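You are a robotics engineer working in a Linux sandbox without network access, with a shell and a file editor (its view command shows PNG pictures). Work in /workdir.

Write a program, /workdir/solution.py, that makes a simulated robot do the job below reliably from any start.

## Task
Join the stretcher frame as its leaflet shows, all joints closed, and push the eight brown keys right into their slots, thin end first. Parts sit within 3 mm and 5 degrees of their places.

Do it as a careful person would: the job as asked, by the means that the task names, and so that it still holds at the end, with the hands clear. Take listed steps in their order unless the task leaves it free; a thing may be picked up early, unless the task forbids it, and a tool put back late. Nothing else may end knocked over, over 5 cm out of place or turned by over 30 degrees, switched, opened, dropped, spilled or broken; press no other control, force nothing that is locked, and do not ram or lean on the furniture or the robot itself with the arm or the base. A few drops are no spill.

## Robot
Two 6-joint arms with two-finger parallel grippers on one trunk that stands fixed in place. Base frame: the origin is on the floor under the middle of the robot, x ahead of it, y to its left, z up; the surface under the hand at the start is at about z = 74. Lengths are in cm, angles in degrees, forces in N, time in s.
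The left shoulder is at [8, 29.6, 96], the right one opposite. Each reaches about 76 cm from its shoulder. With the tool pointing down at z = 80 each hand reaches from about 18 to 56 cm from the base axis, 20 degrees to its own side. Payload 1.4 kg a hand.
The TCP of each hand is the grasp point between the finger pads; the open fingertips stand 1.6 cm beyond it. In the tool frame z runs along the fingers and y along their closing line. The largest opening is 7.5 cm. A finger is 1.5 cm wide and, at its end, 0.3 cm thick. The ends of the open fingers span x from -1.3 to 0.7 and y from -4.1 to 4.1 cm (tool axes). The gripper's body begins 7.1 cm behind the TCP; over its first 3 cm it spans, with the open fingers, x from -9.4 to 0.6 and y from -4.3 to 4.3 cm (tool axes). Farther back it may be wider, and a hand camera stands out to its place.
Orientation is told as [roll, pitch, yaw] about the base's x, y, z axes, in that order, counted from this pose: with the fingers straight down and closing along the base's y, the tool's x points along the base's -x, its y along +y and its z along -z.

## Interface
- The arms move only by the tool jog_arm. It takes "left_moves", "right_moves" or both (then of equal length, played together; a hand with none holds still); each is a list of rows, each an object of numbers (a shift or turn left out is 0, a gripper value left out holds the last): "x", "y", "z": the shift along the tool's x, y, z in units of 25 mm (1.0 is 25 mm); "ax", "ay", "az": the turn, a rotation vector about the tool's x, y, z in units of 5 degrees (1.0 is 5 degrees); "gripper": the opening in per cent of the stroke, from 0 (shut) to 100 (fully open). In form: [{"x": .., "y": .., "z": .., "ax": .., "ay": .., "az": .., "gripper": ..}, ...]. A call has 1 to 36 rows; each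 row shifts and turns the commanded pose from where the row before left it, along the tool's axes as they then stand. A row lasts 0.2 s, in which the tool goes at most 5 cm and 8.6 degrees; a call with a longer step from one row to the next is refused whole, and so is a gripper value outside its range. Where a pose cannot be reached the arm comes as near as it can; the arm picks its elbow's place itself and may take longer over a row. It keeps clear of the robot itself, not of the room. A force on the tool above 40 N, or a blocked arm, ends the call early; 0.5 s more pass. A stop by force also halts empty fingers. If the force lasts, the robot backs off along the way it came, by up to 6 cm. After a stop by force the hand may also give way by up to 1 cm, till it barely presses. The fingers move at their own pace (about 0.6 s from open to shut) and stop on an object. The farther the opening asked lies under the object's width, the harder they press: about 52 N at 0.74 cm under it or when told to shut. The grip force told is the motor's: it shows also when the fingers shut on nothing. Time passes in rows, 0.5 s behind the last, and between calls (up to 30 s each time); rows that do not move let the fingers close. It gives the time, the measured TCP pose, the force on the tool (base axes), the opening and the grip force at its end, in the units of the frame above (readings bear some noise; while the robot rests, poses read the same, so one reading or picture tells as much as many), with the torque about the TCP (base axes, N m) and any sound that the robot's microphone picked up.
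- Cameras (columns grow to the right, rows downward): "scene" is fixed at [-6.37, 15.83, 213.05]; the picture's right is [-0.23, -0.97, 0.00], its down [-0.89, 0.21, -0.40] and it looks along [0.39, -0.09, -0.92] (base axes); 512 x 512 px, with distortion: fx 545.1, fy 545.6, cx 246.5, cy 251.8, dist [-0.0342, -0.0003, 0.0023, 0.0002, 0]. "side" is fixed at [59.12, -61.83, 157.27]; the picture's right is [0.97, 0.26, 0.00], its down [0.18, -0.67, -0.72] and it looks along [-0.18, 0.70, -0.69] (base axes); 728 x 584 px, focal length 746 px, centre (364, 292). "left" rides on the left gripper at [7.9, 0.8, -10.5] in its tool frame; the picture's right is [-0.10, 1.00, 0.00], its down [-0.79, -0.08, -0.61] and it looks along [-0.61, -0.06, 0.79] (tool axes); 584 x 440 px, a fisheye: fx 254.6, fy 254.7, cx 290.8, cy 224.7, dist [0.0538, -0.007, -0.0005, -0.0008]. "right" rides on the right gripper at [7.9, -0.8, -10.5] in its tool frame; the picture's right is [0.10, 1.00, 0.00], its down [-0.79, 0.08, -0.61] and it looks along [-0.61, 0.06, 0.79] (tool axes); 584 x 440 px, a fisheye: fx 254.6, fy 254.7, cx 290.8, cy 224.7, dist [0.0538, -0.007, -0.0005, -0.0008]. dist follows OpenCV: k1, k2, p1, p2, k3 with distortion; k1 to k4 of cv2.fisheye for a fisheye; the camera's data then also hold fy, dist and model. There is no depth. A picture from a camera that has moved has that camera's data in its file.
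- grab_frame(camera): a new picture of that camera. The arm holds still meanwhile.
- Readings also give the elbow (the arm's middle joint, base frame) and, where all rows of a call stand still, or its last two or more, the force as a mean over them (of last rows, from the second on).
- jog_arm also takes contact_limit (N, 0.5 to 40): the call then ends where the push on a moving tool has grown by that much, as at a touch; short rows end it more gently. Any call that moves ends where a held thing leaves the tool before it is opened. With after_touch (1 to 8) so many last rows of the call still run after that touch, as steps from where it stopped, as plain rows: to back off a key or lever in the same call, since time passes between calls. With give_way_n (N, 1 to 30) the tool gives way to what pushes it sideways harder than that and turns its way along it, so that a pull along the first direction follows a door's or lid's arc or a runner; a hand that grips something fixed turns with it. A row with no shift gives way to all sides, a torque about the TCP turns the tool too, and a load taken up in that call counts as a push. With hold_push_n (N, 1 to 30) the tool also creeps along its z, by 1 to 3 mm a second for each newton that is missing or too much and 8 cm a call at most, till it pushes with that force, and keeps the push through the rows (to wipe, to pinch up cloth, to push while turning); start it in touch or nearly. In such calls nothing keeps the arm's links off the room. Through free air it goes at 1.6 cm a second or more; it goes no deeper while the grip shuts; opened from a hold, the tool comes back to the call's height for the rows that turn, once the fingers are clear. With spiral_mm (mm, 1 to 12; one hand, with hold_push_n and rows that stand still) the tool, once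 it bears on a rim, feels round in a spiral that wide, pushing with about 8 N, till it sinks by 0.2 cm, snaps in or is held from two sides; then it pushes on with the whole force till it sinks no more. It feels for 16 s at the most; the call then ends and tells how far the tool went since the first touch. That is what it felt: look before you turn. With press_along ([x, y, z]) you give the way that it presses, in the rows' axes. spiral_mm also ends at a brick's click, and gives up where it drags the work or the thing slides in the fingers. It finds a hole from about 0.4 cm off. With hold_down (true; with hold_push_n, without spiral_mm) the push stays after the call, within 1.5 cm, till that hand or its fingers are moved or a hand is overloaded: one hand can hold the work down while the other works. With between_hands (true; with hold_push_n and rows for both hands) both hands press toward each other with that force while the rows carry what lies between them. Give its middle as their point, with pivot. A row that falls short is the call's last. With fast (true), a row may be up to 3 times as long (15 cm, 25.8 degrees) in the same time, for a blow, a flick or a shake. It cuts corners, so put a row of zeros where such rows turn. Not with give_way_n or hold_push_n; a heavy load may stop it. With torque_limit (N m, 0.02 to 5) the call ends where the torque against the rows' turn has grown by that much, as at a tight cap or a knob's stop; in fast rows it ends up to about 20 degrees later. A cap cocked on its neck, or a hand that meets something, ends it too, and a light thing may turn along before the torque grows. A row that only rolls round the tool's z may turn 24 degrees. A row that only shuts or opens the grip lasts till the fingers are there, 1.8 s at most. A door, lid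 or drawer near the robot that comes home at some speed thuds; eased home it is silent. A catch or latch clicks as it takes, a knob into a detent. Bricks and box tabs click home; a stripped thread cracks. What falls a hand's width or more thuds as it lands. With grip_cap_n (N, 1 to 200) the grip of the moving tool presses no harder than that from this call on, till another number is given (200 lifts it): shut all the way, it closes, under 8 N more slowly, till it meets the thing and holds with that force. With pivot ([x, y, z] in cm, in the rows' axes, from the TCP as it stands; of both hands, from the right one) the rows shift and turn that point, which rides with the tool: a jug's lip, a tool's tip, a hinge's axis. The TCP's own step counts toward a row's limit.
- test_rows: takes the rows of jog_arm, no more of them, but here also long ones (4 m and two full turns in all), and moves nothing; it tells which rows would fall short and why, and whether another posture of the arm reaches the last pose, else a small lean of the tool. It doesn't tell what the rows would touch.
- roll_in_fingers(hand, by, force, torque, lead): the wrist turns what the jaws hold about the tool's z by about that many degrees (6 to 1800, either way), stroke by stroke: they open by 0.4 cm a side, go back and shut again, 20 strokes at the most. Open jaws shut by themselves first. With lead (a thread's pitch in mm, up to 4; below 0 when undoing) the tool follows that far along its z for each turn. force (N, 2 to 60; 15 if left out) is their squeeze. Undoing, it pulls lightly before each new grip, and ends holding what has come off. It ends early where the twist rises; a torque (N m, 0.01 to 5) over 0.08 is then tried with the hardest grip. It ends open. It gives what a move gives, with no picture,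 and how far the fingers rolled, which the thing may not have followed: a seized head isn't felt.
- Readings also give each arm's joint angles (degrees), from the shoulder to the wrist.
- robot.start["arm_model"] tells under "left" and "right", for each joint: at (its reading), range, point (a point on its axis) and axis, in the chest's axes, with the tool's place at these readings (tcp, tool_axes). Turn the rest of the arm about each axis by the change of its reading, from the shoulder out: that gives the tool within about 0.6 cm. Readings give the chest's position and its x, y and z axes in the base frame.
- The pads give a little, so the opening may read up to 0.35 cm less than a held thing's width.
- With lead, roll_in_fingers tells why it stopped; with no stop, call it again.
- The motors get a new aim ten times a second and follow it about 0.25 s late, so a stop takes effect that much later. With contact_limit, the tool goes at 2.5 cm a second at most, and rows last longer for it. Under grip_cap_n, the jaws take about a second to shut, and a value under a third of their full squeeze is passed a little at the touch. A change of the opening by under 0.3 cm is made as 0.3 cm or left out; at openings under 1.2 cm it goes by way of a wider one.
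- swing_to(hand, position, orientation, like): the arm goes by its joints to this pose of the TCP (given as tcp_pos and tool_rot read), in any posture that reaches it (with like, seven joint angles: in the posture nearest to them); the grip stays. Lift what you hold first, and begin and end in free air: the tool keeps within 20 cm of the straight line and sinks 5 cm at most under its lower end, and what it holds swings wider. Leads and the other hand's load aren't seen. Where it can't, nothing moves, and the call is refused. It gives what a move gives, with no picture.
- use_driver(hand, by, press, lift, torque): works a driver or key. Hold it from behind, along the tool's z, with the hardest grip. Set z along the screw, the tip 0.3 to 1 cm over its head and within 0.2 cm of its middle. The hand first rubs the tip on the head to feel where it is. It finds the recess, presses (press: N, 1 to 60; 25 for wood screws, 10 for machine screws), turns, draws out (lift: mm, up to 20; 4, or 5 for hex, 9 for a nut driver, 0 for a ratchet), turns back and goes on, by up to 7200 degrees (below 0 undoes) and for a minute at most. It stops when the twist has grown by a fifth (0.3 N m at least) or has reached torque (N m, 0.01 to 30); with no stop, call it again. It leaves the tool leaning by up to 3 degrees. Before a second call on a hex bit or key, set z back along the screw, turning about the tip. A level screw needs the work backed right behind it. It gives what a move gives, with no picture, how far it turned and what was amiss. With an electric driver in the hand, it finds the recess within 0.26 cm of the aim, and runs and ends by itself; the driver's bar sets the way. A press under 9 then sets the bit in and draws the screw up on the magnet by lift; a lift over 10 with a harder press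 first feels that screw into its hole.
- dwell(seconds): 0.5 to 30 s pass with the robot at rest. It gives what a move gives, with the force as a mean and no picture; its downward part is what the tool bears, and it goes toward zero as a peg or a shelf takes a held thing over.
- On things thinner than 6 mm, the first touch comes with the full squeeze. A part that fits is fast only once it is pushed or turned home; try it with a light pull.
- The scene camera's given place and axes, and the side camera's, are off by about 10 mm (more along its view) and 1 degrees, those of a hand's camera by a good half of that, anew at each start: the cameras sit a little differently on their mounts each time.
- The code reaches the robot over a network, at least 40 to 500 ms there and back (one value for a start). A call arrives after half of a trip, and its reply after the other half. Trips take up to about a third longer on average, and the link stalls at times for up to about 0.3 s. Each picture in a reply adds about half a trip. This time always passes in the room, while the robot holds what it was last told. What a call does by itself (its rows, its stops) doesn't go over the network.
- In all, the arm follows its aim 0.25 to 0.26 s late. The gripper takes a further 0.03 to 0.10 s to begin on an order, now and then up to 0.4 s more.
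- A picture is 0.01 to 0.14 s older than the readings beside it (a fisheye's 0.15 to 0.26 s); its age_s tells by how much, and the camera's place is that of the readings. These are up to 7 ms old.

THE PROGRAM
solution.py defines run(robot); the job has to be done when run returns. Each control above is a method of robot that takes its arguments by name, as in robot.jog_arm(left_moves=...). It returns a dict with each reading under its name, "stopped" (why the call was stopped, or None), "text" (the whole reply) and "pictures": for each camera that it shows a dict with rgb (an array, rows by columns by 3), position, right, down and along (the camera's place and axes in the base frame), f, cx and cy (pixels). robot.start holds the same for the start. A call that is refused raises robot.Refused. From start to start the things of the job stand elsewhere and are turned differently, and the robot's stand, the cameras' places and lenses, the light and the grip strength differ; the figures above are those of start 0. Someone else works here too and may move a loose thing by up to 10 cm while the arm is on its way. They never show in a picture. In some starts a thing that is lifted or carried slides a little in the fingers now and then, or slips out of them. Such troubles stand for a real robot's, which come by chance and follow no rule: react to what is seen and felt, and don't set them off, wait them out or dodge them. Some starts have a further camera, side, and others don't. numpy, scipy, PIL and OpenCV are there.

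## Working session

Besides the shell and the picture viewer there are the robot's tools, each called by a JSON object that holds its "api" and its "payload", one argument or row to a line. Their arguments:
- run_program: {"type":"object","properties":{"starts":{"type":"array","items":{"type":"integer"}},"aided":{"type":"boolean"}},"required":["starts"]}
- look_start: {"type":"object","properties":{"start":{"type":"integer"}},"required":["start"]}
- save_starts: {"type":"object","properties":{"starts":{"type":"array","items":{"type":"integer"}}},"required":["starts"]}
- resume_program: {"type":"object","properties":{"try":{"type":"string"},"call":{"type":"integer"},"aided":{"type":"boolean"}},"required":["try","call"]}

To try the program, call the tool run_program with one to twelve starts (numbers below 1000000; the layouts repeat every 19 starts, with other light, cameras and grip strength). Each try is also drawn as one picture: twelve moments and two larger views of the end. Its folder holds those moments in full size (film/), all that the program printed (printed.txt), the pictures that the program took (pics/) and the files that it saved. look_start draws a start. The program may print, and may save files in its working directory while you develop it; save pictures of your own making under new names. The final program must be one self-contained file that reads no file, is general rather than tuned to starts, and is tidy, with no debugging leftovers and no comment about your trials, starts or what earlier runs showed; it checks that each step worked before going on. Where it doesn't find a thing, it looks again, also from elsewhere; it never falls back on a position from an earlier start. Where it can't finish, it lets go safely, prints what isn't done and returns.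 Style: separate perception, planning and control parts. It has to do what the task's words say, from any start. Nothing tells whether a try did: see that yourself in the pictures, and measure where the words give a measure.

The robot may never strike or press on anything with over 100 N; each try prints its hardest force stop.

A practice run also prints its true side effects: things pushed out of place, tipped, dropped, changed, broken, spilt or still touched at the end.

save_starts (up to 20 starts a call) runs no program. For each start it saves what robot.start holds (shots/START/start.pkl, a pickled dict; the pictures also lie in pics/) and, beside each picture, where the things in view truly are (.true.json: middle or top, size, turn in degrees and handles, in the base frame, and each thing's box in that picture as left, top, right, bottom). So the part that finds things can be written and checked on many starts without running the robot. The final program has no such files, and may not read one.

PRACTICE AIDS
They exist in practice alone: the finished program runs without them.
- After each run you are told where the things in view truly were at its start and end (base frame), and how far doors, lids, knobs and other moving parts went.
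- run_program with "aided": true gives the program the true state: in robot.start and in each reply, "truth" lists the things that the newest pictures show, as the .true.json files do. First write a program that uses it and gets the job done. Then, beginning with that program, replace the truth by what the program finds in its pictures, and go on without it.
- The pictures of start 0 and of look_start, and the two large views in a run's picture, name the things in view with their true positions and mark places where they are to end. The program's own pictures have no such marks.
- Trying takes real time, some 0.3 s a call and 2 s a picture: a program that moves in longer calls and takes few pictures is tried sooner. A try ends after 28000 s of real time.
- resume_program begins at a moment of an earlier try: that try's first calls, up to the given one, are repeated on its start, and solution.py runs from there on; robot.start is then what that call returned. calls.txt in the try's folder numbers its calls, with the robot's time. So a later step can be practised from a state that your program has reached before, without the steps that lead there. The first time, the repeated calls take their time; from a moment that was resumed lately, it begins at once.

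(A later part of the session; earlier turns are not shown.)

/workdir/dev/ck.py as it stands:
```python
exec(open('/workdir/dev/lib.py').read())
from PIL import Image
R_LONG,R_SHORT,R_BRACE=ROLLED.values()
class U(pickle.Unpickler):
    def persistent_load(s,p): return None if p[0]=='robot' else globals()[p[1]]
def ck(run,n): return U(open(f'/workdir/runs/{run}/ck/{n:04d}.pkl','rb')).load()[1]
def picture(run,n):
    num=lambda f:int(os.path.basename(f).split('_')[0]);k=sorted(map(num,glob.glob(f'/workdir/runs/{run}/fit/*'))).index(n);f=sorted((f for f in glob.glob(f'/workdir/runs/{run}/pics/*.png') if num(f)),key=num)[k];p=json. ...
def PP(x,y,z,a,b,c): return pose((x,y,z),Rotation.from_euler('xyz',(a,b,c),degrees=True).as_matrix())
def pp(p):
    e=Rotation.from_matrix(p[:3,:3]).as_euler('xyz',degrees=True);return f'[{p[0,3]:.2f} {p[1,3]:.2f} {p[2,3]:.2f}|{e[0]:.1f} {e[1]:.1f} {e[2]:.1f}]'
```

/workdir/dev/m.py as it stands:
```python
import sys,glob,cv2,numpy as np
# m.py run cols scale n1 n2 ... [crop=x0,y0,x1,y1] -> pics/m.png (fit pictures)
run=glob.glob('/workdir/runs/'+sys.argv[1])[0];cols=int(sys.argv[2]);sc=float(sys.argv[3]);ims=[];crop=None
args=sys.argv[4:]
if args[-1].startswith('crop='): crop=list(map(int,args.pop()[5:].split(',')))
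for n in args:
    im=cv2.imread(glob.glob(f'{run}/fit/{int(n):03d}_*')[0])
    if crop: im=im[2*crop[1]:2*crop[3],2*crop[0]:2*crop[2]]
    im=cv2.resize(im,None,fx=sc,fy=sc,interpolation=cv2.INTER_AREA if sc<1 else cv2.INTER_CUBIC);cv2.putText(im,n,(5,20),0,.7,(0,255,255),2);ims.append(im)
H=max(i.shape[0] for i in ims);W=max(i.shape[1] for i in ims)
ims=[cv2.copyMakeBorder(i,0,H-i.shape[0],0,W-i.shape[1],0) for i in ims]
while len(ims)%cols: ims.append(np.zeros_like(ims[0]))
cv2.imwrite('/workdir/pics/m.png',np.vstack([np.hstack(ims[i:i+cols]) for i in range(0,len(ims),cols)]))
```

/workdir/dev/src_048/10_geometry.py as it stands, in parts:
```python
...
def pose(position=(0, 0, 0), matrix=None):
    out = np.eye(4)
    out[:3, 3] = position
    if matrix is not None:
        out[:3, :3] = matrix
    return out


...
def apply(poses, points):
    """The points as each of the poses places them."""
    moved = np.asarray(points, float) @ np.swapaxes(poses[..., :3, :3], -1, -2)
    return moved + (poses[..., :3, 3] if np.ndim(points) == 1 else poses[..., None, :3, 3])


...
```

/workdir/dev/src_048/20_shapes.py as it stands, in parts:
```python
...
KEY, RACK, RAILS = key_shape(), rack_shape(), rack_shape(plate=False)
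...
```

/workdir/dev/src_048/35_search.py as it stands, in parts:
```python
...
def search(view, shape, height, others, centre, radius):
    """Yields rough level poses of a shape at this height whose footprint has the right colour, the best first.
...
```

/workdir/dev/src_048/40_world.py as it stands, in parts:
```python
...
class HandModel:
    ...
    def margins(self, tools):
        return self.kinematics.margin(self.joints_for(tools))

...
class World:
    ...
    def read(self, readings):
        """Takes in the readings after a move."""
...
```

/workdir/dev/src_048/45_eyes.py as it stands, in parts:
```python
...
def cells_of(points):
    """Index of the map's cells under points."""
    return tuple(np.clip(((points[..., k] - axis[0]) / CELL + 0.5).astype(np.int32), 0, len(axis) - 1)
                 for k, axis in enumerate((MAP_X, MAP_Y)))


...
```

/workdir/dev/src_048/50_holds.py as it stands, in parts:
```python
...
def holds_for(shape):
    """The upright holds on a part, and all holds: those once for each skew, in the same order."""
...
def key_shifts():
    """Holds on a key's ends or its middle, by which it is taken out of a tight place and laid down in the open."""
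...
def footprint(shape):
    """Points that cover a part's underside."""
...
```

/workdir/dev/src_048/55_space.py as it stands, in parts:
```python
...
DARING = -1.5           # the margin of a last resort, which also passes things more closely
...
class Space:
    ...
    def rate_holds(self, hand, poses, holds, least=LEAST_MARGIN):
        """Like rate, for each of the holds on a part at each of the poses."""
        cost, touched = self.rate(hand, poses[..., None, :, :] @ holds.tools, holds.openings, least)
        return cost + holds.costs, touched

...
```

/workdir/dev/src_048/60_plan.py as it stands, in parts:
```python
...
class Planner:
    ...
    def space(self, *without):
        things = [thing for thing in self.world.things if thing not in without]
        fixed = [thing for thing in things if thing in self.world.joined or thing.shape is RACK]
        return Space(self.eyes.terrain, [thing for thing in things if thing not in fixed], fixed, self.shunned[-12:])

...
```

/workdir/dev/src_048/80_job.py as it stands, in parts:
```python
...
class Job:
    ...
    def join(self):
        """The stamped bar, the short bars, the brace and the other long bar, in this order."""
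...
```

View /workdir/runs/048_start75/film.png

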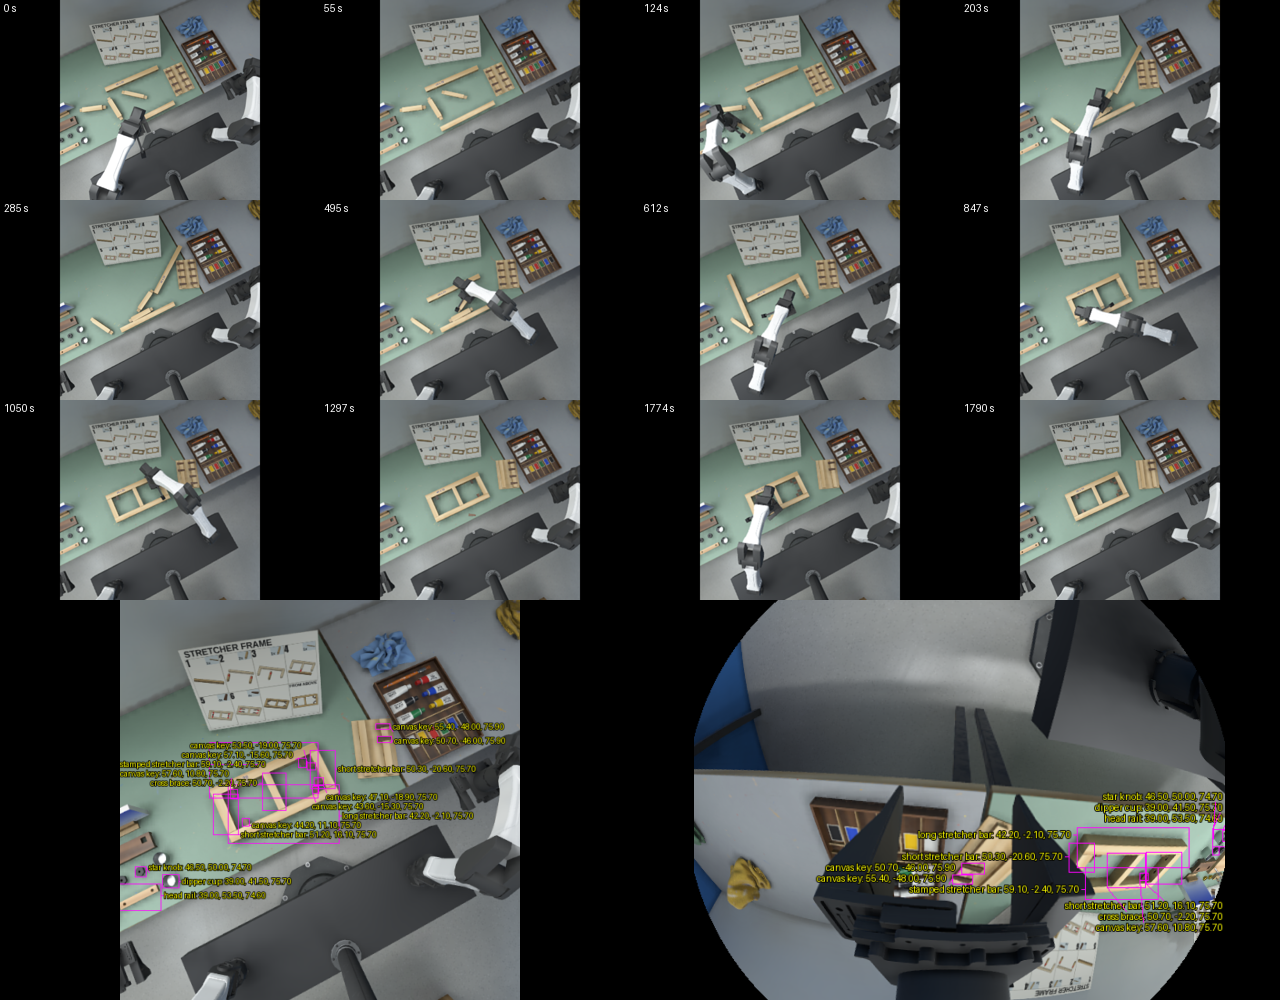

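```bash
cd /workdir && grep -vE '^ +\[|^$' runs/048_start75/log.txt | cut -c1-200 | awk '/^STEP (8|9)[0-9] /{p=1} /^STEP 145 /{p=0} p' | sed -E 's/ k[0-9]+:[0-9\/]+!?//g' | head -90; sed -n 122,160p src/55_space.py
```

```text
STEP 81 t=143.3 S1(63.8,-3.7,88)f8.0 L2(34.5,-1.9,-90)f4.0 b3(43.1,28.6,-150)f0.0 s4(56.5,29.5,71)f8.0 s5(45.8,10.3,180)f6.4
 bring S1[63.81 -3.73 75.70|-0.0 -0.0 87.7]
  take S1[63.81 -3.73 75.70|-0.0 -0.0 87.7] right hold(at-4.6 flip1 p24 sk-15)
      #82 l n=24 t=149.7 p=[18.35, 50.83, 96.84] r=[-1.8, 2.0, 2.3] F=[0.2, -0.4, 0.1] w=4.48 g=0.0 
      #83 r n=27 t=155.8 p=[62.02, -11.39, 81.94] r=[16.8, 24.1, -85.6] F=[-2.2, -0.4, 0.9] w=5.0 g=0.0 
    look 84 right 0.2s r0:88/90 S1:218/242 L2:17/19 b3:175/180! s4:132/137! s5:178/181!
      #85 r n=4 t=157.5 p=[62.11, -10.92, 80.47] r=[16.7, 24.2, -85.6] F=[-0.7, -0.1, 1.8] w=5.0 g=0.1 
      #86 r n=1 t=158.3 p=[62.14, -10.92, 80.42] r=[16.8, 24.2, -85.6] F=[0.4, 0.2, 1.3] w=5.0 g=0.1 
    look 87 right 0.2s r0:86/88 S1:255/276 L2:17/19! b3:175/180! s4:132/137! s5:178/181!
      #88 r n=8 t=161.0 p=[62.96, -9.43, 77.0] r=[16.6, 24.6, -85.5] F=[-4.0, 0.0, 0.3] w=5.0 g=0.1 
      #89 r n=2 t=162.2 p=[63.14, -9.36, 77.05] r=[16.9, 24.7, -85.4] F=[-3.4, -0.9, 0.2] w=3.18 g=56.1 
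      #90 r n=3 t=163.4 p=[62.81, -9.49, 77.36] r=[16.1, 24.4, -85.9] F=[1.3, -0.1, -2.6] w=3.18 g=55.6 
    look 91 right 0.1s r0:50/51 S1:132/140 L2:17/19! b3:175/180! s4:132/137! s5:178/181!
      held S1 [63.51 -3.85 76.28|-14.4 -0.7 88.5] grip [4.37 -0.02 2.80|-179.8 -23.2 -0.6]
      #92 r n=7 t=165.8 p=[56.74, -7.91, 78.19] r=[0.7, 23.1, -90.5] F=[-2.4, -0.2, -2.5] w=3.18 g=55.9 
    look 93 right 0.2s r0:26/26 S1:139/139 L2:218/226 b3:175/180! s4:132/137! s5:6/7
      held S1 [57.19 -2.35 76.88|-1.5 1.8 90.1] grip [4.42 -0.00 2.78|179.4 -23.4 -0.5]
  lay right [57.00 -2.00 75.70|0.0 0.0 90.0]
      #94 r n=2 t=167.1 p=[56.7, -7.49, 78.48] r=[-0.3, 24.6, -90.9] F=[-0.8, 0.5, -1.7] w=3.18 g=56.1 
      #95 r n=1 t=168.1 p=[56.6, -7.6, 78.14] r=[-1.1, 24.8, -91.4] F=[2.1, -0.2, -1.9] w=3.18 g=55.8 
      #96 r n=4 t=169.5 p=[56.54, -7.74, 76.88] r=[-1.4, 25.1, -91.6] F=[-2.8, -0.3, -1.7] w=3.18 g=56.0 
      #97 r n=1 t=170.3 p=[56.58, -7.71, 76.81] r=[-1.4, 25.3, -91.6] F=[-2.3, -0.1, -0.9] w=3.18 g=55.8 
      #98 r n=2 t=171.5 p=[56.7, -7.55, 76.98] r=[-1.2, 26.3, -91.5] F=[0.6, -0.4, 0.0] w=4.48 g=0.1 
      #99 r n=7 t=173.5 p=[56.96, -9.19, 81.11] r=[-0.7, 26.4, -91.3] F=[0.8, 0.2, -0.5] w=4.48 g=0.0 
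    look 100 right 0.2s r0:19/20 S1:161/161 L2:260/284 b3:175/180! s4:132/137! s5:73/75
STEP 100 t=173.5 S1(56.7,-1.7,90)f7.8 L2(34.5,-2.0,-90)f8.0 b3(43.1,28.6,-150)f0.0 s4(56.5,29.5,71)f8.0 s5(45.8,10.3,180)f6.4
 bring s4[56.53 29.49 75.70|-0.0 -0.0 70.9]
  take s4[56.53 29.49 75.70|-0.0 -0.0 70.9] left hold(at-4.9 flip0 p12 sk0)
      #101 r n=26 t=180.1 p=[18.05, -52.86, 96.65] r=[0.3, -2.0, -0.6] F=[1.0, 0.2, -0.2] w=4.48 g=0.1 
      #102 l n=23 t=185.4 p=[54.38, 23.36, 80.91] r=[1.9, -10.0, 72.2] F=[-4.3, 0.0, -0.6] w=4.76 g=0.1 
    look 103 left 0.1s r0:19/20! S1:141/141 L2:260/284! b3:174/175 s4:150/160 s5:73/75!
      #104 l n=4 t=187.1 p=[54.46, 23.29, 79.41] r=[1.7, -10.3, 72.7] F=[0.1, 0.0, -0.1] w=4.76 g=0.0 
      #105 l n=1 t=187.9 p=[54.49, 23.29, 79.3] r=[1.7, -10.3, 72.7] F=[-2.6, 0.3, 0.7] w=4.76 g=0.1 
      #106 l n=8 t=190.2 p=[54.7, 23.94, 75.92] r=[1.7, -10.3, 73.2] F=[-2.4, 0.7, 0.7] w=4.76 g=0.1 
      #107 l n=1 t=191.0 p=[54.74, 24.02, 75.9] r=[1.7, -10.6, 72.9] F=[1.7, -0.6, -0.4] w=4.76 g=0.0 
      #108 l n=2 t=192.2 p=[54.74, 24.06, 75.85] r=[1.8, -10.6, 72.5] F=[-3.3, 1.1, -0.1] w=3.16 g=55.8 
      #109 l n=3 t=193.4 p=[54.77, 24.03, 76.47] r=[2.0, -10.6, 72.4] F=[-0.4, 0.2, -0.5] w=3.16 g=55.6 
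    look 110 left 0.2s r0:19/20! S1:129/131 L2:260/284! b3:204/205 s4:109/142 s5:73/75!
      held s4 [56.65 29.55 76.29|-0.0 0.2 71.0] grip [-5.16 0.03 1.60|179.7 -12.3 179.8]
      #111 l n=28 t=200.1 p=[43.9, -0.52, 77.85] r=[0.4, -12.0, -56.9] F=[1.3, 1.8, 3.4] w=3.14 g=55.9 
    look 112 left 1.3s r0:19/20! L2:220/263 b3:204/205! s4:107/136 s5:100/105 LOST S1
      held s4 [47.72 -5.33 75.89|2.5 2.4 -58.4] grip [-5.33 -0.00 3.50|179.5 -16.0 -179.8]
  lay left [45.80 -5.07 75.70|0.0 0.0 -60.0]
      #113 l n=4 t=202.9 p=[41.73, -0.1, 77.53] r=[-3.2, -13.6, -58.4] F=[2.8, -2.4, 1.1] w=3.14 g=55.8 
      #114 l n=2 t=203.9 p=[41.54, 0.08, 77.67] r=[-3.3, -13.3, -58.2] F=[1.4, -2.3, -1.1] w=3.14 g=56.1 
      #115 l n=2 t=204.9 p=[41.91, 0.18, 77.69] r=[-3.0, -13.5, -57.9] F=[-0.8, 0.1, 0.8] w=3.14 g=56.1 
      #116 l n=1 t=205.7 p=[42.06, 0.04, 77.48] r=[-2.8, -14.1, -57.6] F=[1.7, -0.7, 3.9] w=3.14 g=56.1 
      #117 l n=2 t=206.9 p=[42.11, 0.0, 77.5] r=[-2.7, -14.1, -57.5] F=[-1.3, 0.8, 0.1] w=4.44 g=0.0 
      #118 l n=5 t=208.5 p=[41.82, 0.62, 80.15] r=[-2.6, -14.5, -57.4] F=[1.7, -1.7, -1.2] w=4.44 g=0.0 
    look 119 left 0.6s r0:3/47! L2:155/213 b3:204/205! s4:73/84 LOST S1 LOST s5
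STEP 119 t=208.5 L2[-0.31  5.4   0.06] keys 
  view [56.73 -1.67 74.  ]
      #120 l n=27 t=215.3 p=[18.41, 50.85, 96.89] r=[-2.0, 1.9, 2.0] F=[0.7, 1.0, 0.6] w=4.44 g=0.1 
      #121 r n=30 t=222.0 p=[57.76, -0.78, 88.69] r=[-41.3, -1.2, 120.1] F=[-2.4, -0.4, -0.2] w=7.48 g=0.0 
    look 122 right 0.5s r0:3/47! b3:10/11 s4:145/185 LOST S1 LOST L2 LOST s5
STEP 122 t=222.0 L2[-0.32  5.4   0.07] keys 
  survey
      #123 r n=30 t=229.3 p=[18.02, -53.05, 96.6] r=[-0.1, -1.8, 0.1] F=[1.0, -0.8, 0.3] w=7.48 g=0.0 
    look 124 scene 3.2s r0:3/142! L2:152/157 b3:61/82 s4:57/76 s5:55/56 LOST S1
STEP 124 t=229.3 L2[-0.37  5.43  0.22] keys 
  view [56.73 -1.67 74.  ]
      #125 l n=27 t=238.8 p=[52.59, 3.2, 87.4] r=[17.6, -1.6, -118.1] F=[-2.1, 1.4, -0.6] w=7.5 g=0.0 
    look 126 left 0.6s r0:3/54! L2:120/145 b3:61/82! s4:118/134 s5:82/91 LOST S1
STEP 126 t=238.8 L2[-0.36  5.45  0.33] keys 
  view [58. 15. 74.]
      #127 l n=7 t=241.6 p=[56.52, 11.51, 87.18] r=[17.5, -1.1, -108.5] F=[-0.5, 0.7, 0.5] w=7.5 g=0.2 
    look 128 left 0.5s r0:2/13! L2:94/115 b3:27/29 s4:42/47 s5:47/49 LOST S1
STEP 128 t=241.6 L2[-0.36  5.46  0.35] keys 
  view [56.73 -1.67 74.  ]
      #129 l n=28 t=248.6 p=[58.16, -0.25, 87.11] r=[-37.8, 2.3, 61.0] F=[2.1, -0.7, -1.0] w=7.5 g=0.0 
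    look 130 left 0.4s r0:2/13! L2:94/115! b3:8/8 s4:65/82 s5:47/49! LOST S1
STEP 130 t=248.6 L2[-0.35  5.46  0.34] keys 
  survey
      #131 l n=29 t=255.6 p=[18.45, 50.9, 96.84] r=[-1.7, 1.6, 2.3] F=[1.9, 0.2, 0.8] w=7.5 g=0.2 
    look 132 scene 3.2s r0:6/145! L2:151/157 b3:61/82 s4:58/76 s5:55/56 LOST S1
STEP 132 t=255.6 L2[-0.36  5.47  0.34] keys 
  view [38. 50. 74.]
      #133 l n=17 t=263.0 p=[25.67, 51.92, 87.98] r=[1.9, 2.2, 96.8] F=[-0.3, -1.5, -0.1] w=7.5 g=0.1 
    look 134 left 0.3s r0:6/145! L2:151/157! b3:61/82! s4:58/76! s5:55/56! LOST S1
STEP 134 t=263.0 L2[-0.36  5.47  0.34] keys 
  view [38. -5. 74.]
      #135 l n=17 t=267.5 p=[18.39, 51.03, 96.84] r=[-1.9, 2.0, 2.3] F=[0.9, 1.5, 0.4] w=7.5 g=0.0 
      #136 r n=24 t=273.0 p=[37.59, -3.67, 88.37] r=[15.8, -13.9, -6.9] F=[-2.1, -1.9, -0.1] w=7.48 g=0.1 
    look 137 right 1.5s S1:156/171 L2:311/312 b3:90/92 s4:128/135 s5:101/102 LOST r0 LOST k6 LOST k7 LOST k10 LOST k11 LOST k12 LOST k13
STEP 137 t=273.0  keys 
  view [ 49.26 -33.9   74.  ]
      #138 r n=18 t=279.0 p=[47.88, -30.45, 88.0] r=[-21.0, -1.8, 89.8] F=[0.7, 0.4, -0.7] w=7.48 g=0.2 
    look 139 right 0.9s S1:321/326 L2:53/58 b3:90/92! s4:39/39 s5:101/102! LOST r0 LOST k6 LOST k7 LOST k10 LOST k11 LOST k12 LOST k13
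STEP 139 t=279.0  keys 
  survey
        return list(in_reach(hand, shifted(tools, np.maximum(lifts, doubt)[:, None] * UP))) + [target]

    def carry(self, hand, thing, goal):
        """Poses for the hand that take the thing in it to right above a goal, or None if there is no way."""
        to_tool, start = inverse(thing.grip), thing.pose
        base = hand.kinematics.base
        first, last = hand.joints, hand.joints_for(goal @ to_tool)
        expected = (last - first)[[0, 5]] @ hand.kinematics.axes[[0, 5], 2]
        turn = expected + wrap(yaw_of(goal) - yaw_of(start) - expected)
        tilt = rot_vector(level(start, 0)[:3, :3].T @ start[:3, :3])
        ends = np.array([start[:2, 3], goal[:2, 3]])
        vias = [ends.mean(0)] + list(base[:2] + lattice((30, 36, 42), (-18, -12, -6, 0, 6)) * (1, np.sign(base[1])))
        sway = 1.0 + 0.12 * np.abs(footprint(thing.shape)[:, 0])
        options = []
        for via, care in itertools.product(vias, (1, 0)):
            legs = np.linalg.norm(ends - via, axis=1)
            spin = abs(turn) / 6
            for share in (0, 1) if via is not vias[0] else (0,):
                marks = np.cumsum([0, legs[0] + spin * (1 - share) / 2, spin * share, legs[1] + spin * (1 - share) / 2])
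                marks += np.arange(4) * 1e-3
                steps = np.linspace(0, marks[-1], int(marks[-1] / 1.5) + 2)
                x, y = (np.interp(steps, marks, (a, b, b, c)) for a, b, c in zip(ends[0], via, ends[1]))
                yaw = yaw_of(start) + turn * np.interp(steps, marks, (0, (1 - share) / 2, (1 + share) / 2, 1))
                tilts = Rotation.from_rotvec(np.outer(1 - steps / marks[-1], tilt), degrees=True).as_matrix()
                poses = flat(x, y, TABLE_Z, yaw)
                poses[:, :3, :3] = poses[:, :3, :3] @ tilts
                load = apply(poses, footprint(thing.shape))
                over = np.maximum(self.hard, self.loose)[cells_of(load)] > TABLE_Z
                lifts = np.maximum(self.rise(load, LOW_LIFT + care * over * sway), self.rise(hand_at(poses @ to_tool, hand.opening), 0.9))
                lifts = maximum_filter1d(lifts, 5)
                lifts[0], lifts[-1] = (max(lift, p[2, 3] + 0.8 - TABLE_Z) for lift, p in zip(lifts[[0, -1]], (start, goal)))
                tools = shifted(poses, lifts[:, None] * UP) @ to_tool
                doubt = (self.rise(load + lifts[:, None, None] * UP, 0, self.soft) > 0).sum()
                smooth = np.abs(np.diff(hand.joints_for(tools), axis=0)).max() < 40
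                if smooth and hand.margins(tools).min() >= -1 and load[..., 0].min() > STAND_X + 2:
                    options.append((marks[-1] + 6 * lifts.max() + 30 * doubt + 25 * (1 - care), list(tools)))
        return min(options, key=lambda option: option[0])[1] if options else None
```

```bash
cd /workdir && ls runs | sed 's/_.*//' | uniq -c | tr '\n' ' '; cat > dev/slip.py <<'EOF'
import re,glob,sys,numpy as np
tot={'bar':0,'key':0}
for f in sorted(sum((glob.glob(f'/workdir/runs/{r}*/log.txt') for r in sys.argv[1:]),[])):
    prev=None;n=0;out=[]
    for l in open(f):
        m=re.search(r'#(\d+) ',l)
        if m: n=int(m[1])
        if l.startswith('  take'): prev=None;k=0;tot['key' if l.split()[1][0]=='k' else 'bar']+=1
        if 'left the tool' in l and l.startswith('SETBACK'): out.append(f'DROP@{n}{nm}')
        m=re.search(r'held (\w+) .* grip \[(\S+) (\S+) (\S+)\|(\S+) (\S+) (\S+)\]',l)
        if m:
            g=np.array(list(map(float,m.groups()[1:])));nm=m[1]
            if prev is not None and (abs(g[2]-prev[2])>.4 or abs(g[0]-prev[0])>.4 or abs(g[4]-prev[4])>5): out.append(f'{m[1]}@{n}#{k} dx{g[0]-prev[0]:.1f} dz{g[2]-prev[2]:.1f} dp{g[4]-prev[4]:.0f}')
            prev=g;k+=1
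    if out: print(f.split('/')[-2],'; '.join(out))
print(tot)
EOF
python3 dev/slip.py 03 048 | cut -c1-220
```

```text
     12 036      12 037       8 038       1 039       1 040       1 041       1 042       1 044       1 045       1 046       1 047      12 048 036_start50 L2@263#2 dx-0.0 dz0.5 dp0; DROP@462k9
036_start53 L2@292#2 dx0.0 dz0.5 dp0
036_start55 L1@299#2 dx-0.0 dz0.5 dp0
038_start100 L1@420#3 dx-0.1 dz0.5 dp1
038_start63 b3@270#4 dx0.0 dz-0.5 dp1; DROP@449k8
038_start70 S1@116#1 dx-0.6 dz1.4 dp-1; DROP@884k13
038_start81 b4@166#1 dx0.1 dz1.1 dp0
038_start82 L1@306#3 dx-0.4 dz0.1 dp-0
038_start89 L2@355#3 dx0.0 dz0.6 dp0; k9@829#3 dx-0.2 dz-0.1 dp11
048_start74 L2@283#2 dx-0.0 dz0.5 dp1
048_start75 s4@111#1 dx-0.2 dz1.9 dp-4; L2@501#6 dx0.0 dz-0.4 dp0
048_start76 DROP@80s5
048_start77 DROP@991k9
048_start78 L2@285#3 dx0.0 dz0.4 dp0
048_start86 s5@141#1 dx0.0 dz2.3 dp0
{'bar': 510, 'key': 447}
```

```bash
cd /workdir && sed -n '109,114p' runs/048_start75/calls.txt | cut -c1-300; ls runs/048_start75; sed -n 1,138p src/70_arm.py | grep -n "def move" -A32
```

```text
109 193.4 s jog_arm
110 193.5 s grab_frame
111 200.1 s jog_arm
112 200.2 s grab_frame
113 202.9 s jog_arm
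114 203.9 s jog_arm
calls.txt
ck
film
film.png
fit
log.txt
pics
printed.txt
solution.py
72:    def move(self, *tools, speed=3.0, turn=7.0, **options):
73-        """Goes through true tool poses in free air, on straight lines."""
74-        if norm(self.lead[:3]) > 0.6 or norm(self.lead[3:]) > 2.0:
75-            self.command = self.model.reading
76-        self.play([self.model.reading_for(tool) for tool in tools], speed, turn, **options)
77-
78-    def nudge(self, step, speed=1.0, **options):
79-        """Shifts and turns the command by a step in the base frame."""
80-        self.play([nudged(self.command, np.r_[step, np.zeros(6 - len(step))])], speed, 3.0, **options)
81-
82-    def steer(self, tool, speed=1.0, shift=0.06, turn=0.5, tries=3, **options):
83-        """Goes straight to a true pose close by, and works off what the joints' friction leaves.
84-
85-        The wrist sticks in small turns, which would shift the tool; so these are left out.
86-        """
87-        wanted = self.model.reading_for(tool)
88-        for share in [1.0] + [0.85] * (tries - 1):
89-            left = difference(wanted, self.model.reading)
90-            left[3:] *= norm(left[3:]) >= turn
91-            if norm(left[:3]) < shift and not left[3:].any():
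92-                break
93-            self.nudge(share * left, speed, **options)
94-
95-    def shove(self, step, onward=np.zeros(3)):
96-        """Shifts the tool over the bench against friction: the command goes ahead till the readings have followed.
97-
98-        In the direction onward the tool may overshoot; it isn't drawn back.
99-        """
100-        end = self.model.reading[:3, 3] + step
101-        for _ in range(14):
102-            left = (end - self.model.reading[:3, 3]) * (1, 1, 0)
103-            left -= min(left @ onward, 0) * onward
104-            if norm(left) < 0.06 or norm(self.lead[:3]) > 4:
```

```bash
cd /workdir && python3 dev/m.py 048_start75 3 0.55 103 110 112 119 124 122
```

```text
(no output)
```

View /workdir/pics/m.png

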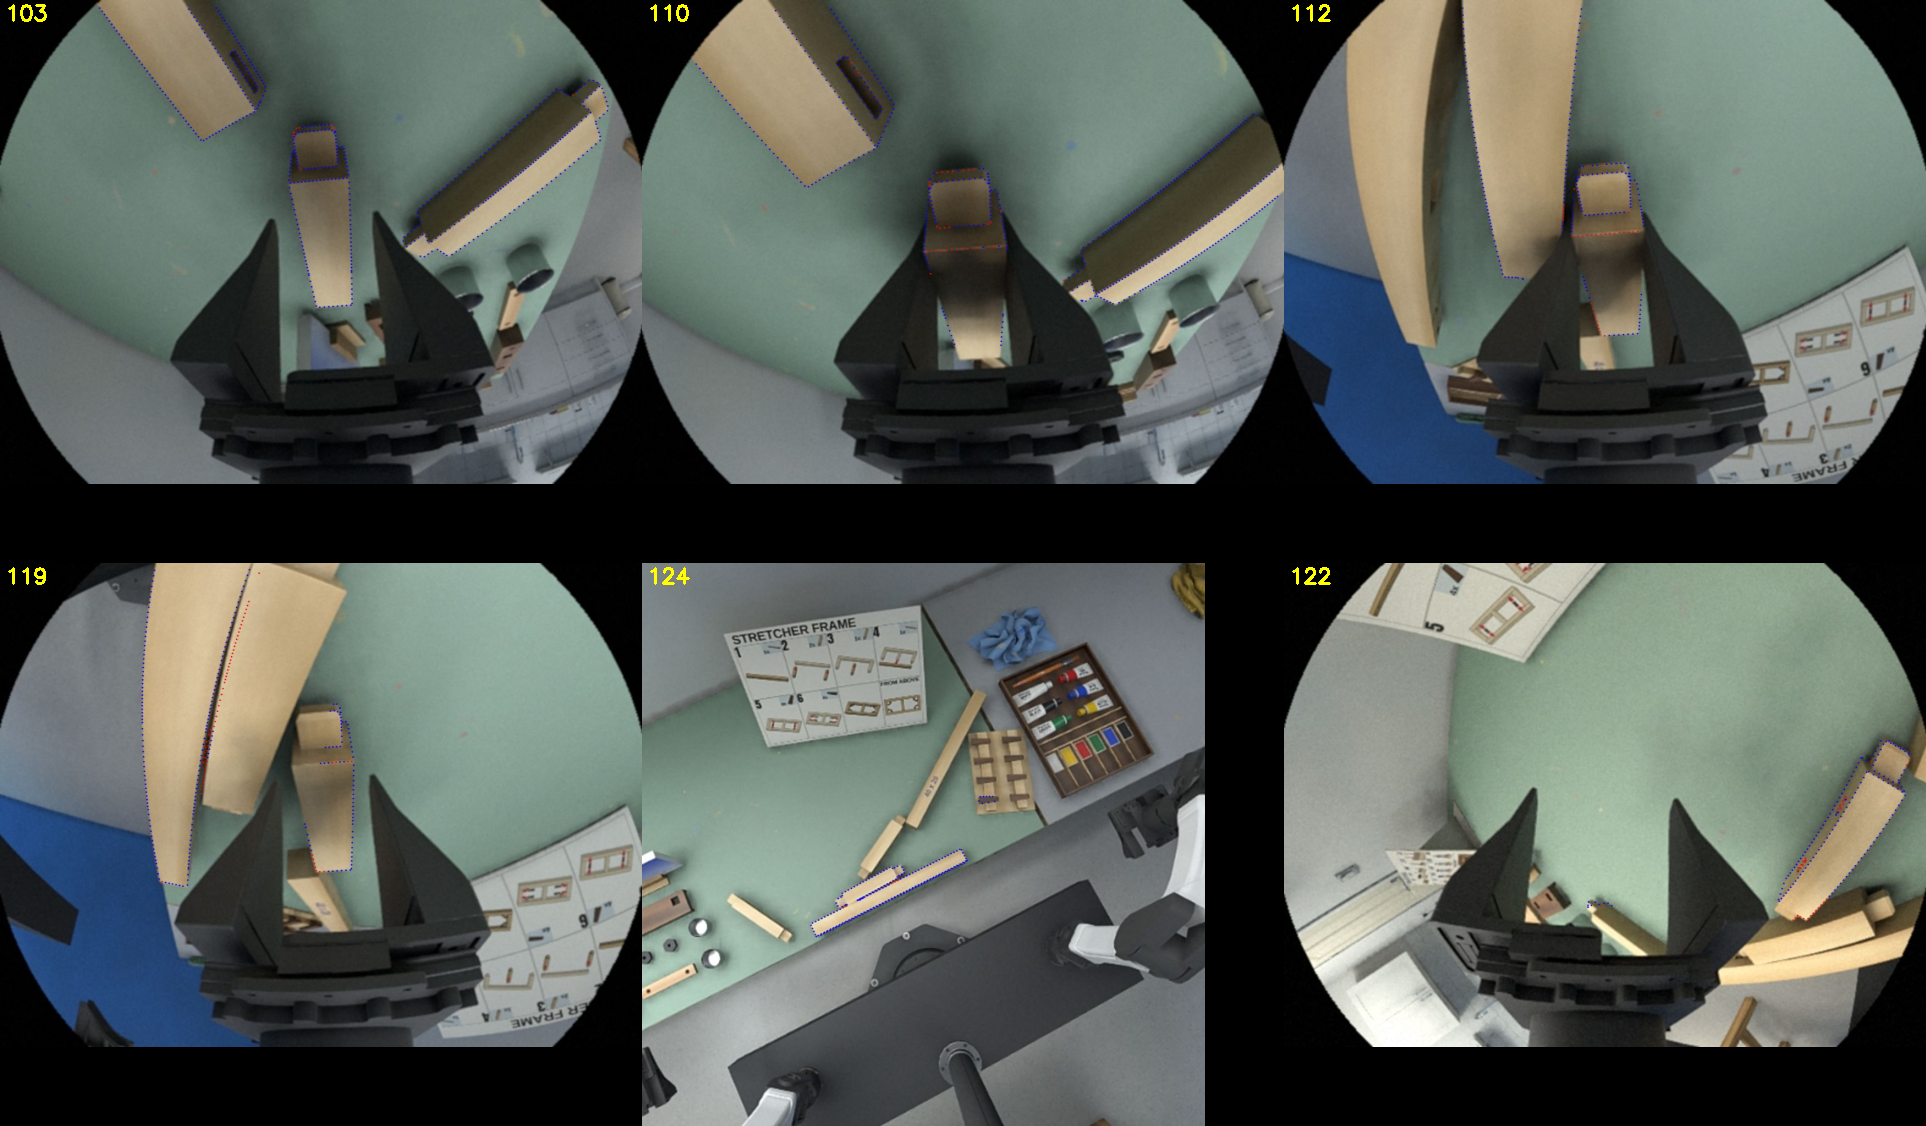

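```bash
cd /workdir && ls runs/048_start75/ck | tail -22 | tr '\n' ' '; cat > /tmp/t.py <<'EOF'
exec(open('/workdir/dev/ck.py').read())
n=sorted(int(os.path.basename(f)[:4]) for f in glob.glob('/workdir/runs/048_start75/ck/*'));n=[k for k in n if k<=899][-2]
J=ck('048_start75',n);W=J.world;P=J.planner
keys=[k for k in W.keys if not k.host];print(n,pp(W.rack.pose),[pp(k.pose) for k in keys])
sp=P.space(keys[0])
im=np.clip((sp.hard-74)*40,0,255).astype(np.uint8);im=cv2.cvtColor(im,cv2.COLOR_GRAY2BGR)
im[...,1]=np.clip((sp.soft-74)*13,0,255)
for k in keys:
    c=cells_of(apply(k.pose,footprint(KEY)));im[c]=(0,0,255)
    for name,h in W.hands.items():
        for H in (holds_for(KEY)[1],key_shifts()):
            print(name,(h.margins(k.pose@H.tools)>2).sum(),[np.isfinite(P.space(k).rate_holds(h,k.pose,H,l)[0]).sum() for l in (2,DARING)])
cv2.imwrite('/workdir/pics/m.png',cv2.resize(im[60:300,:280][::-1,::-1],None,fx=3,fy=3,interpolation=0))
EOF
python3 /tmp/t.py
```

```text
0919.pkl 0921.pkl 0923.pkl 0925.pkl 0927.pkl 0929.pkl 0931.pkl 0933.pkl 0935.pkl 0937.pkl 0939.pkl 0941.pkl 0944.pkl 0947.pkl 0949.pkl 0951.pkl 0953.pkl 0959.pkl 0978.pkl 0984.pkl 1002.pkl 1008.pkl 886 [49.78 -41.42 74.01|0.0 -0.0 -21.4] ['[55.77 -47.53 75.92|-1.2 -0.1 -111.2]', '[51.04 -45.56 75.91|-0.6 0.2 -110.6]']
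left 0 [np.int64(0), np.int64(0)]
left 0 [np.int64(0), np.int64(0)]
right 30 [np.int64(0), np.int64(0)]
right 10 [np.int64(0), np.int64(0)]
left 0 [np.int64(0), np.int64(0)]
left 0 [np.int64(0), np.int64(0)]
right 48 [np.int64(0), np.int64(0)]
right 72 [np.int64(0), np.int64(0)]
```

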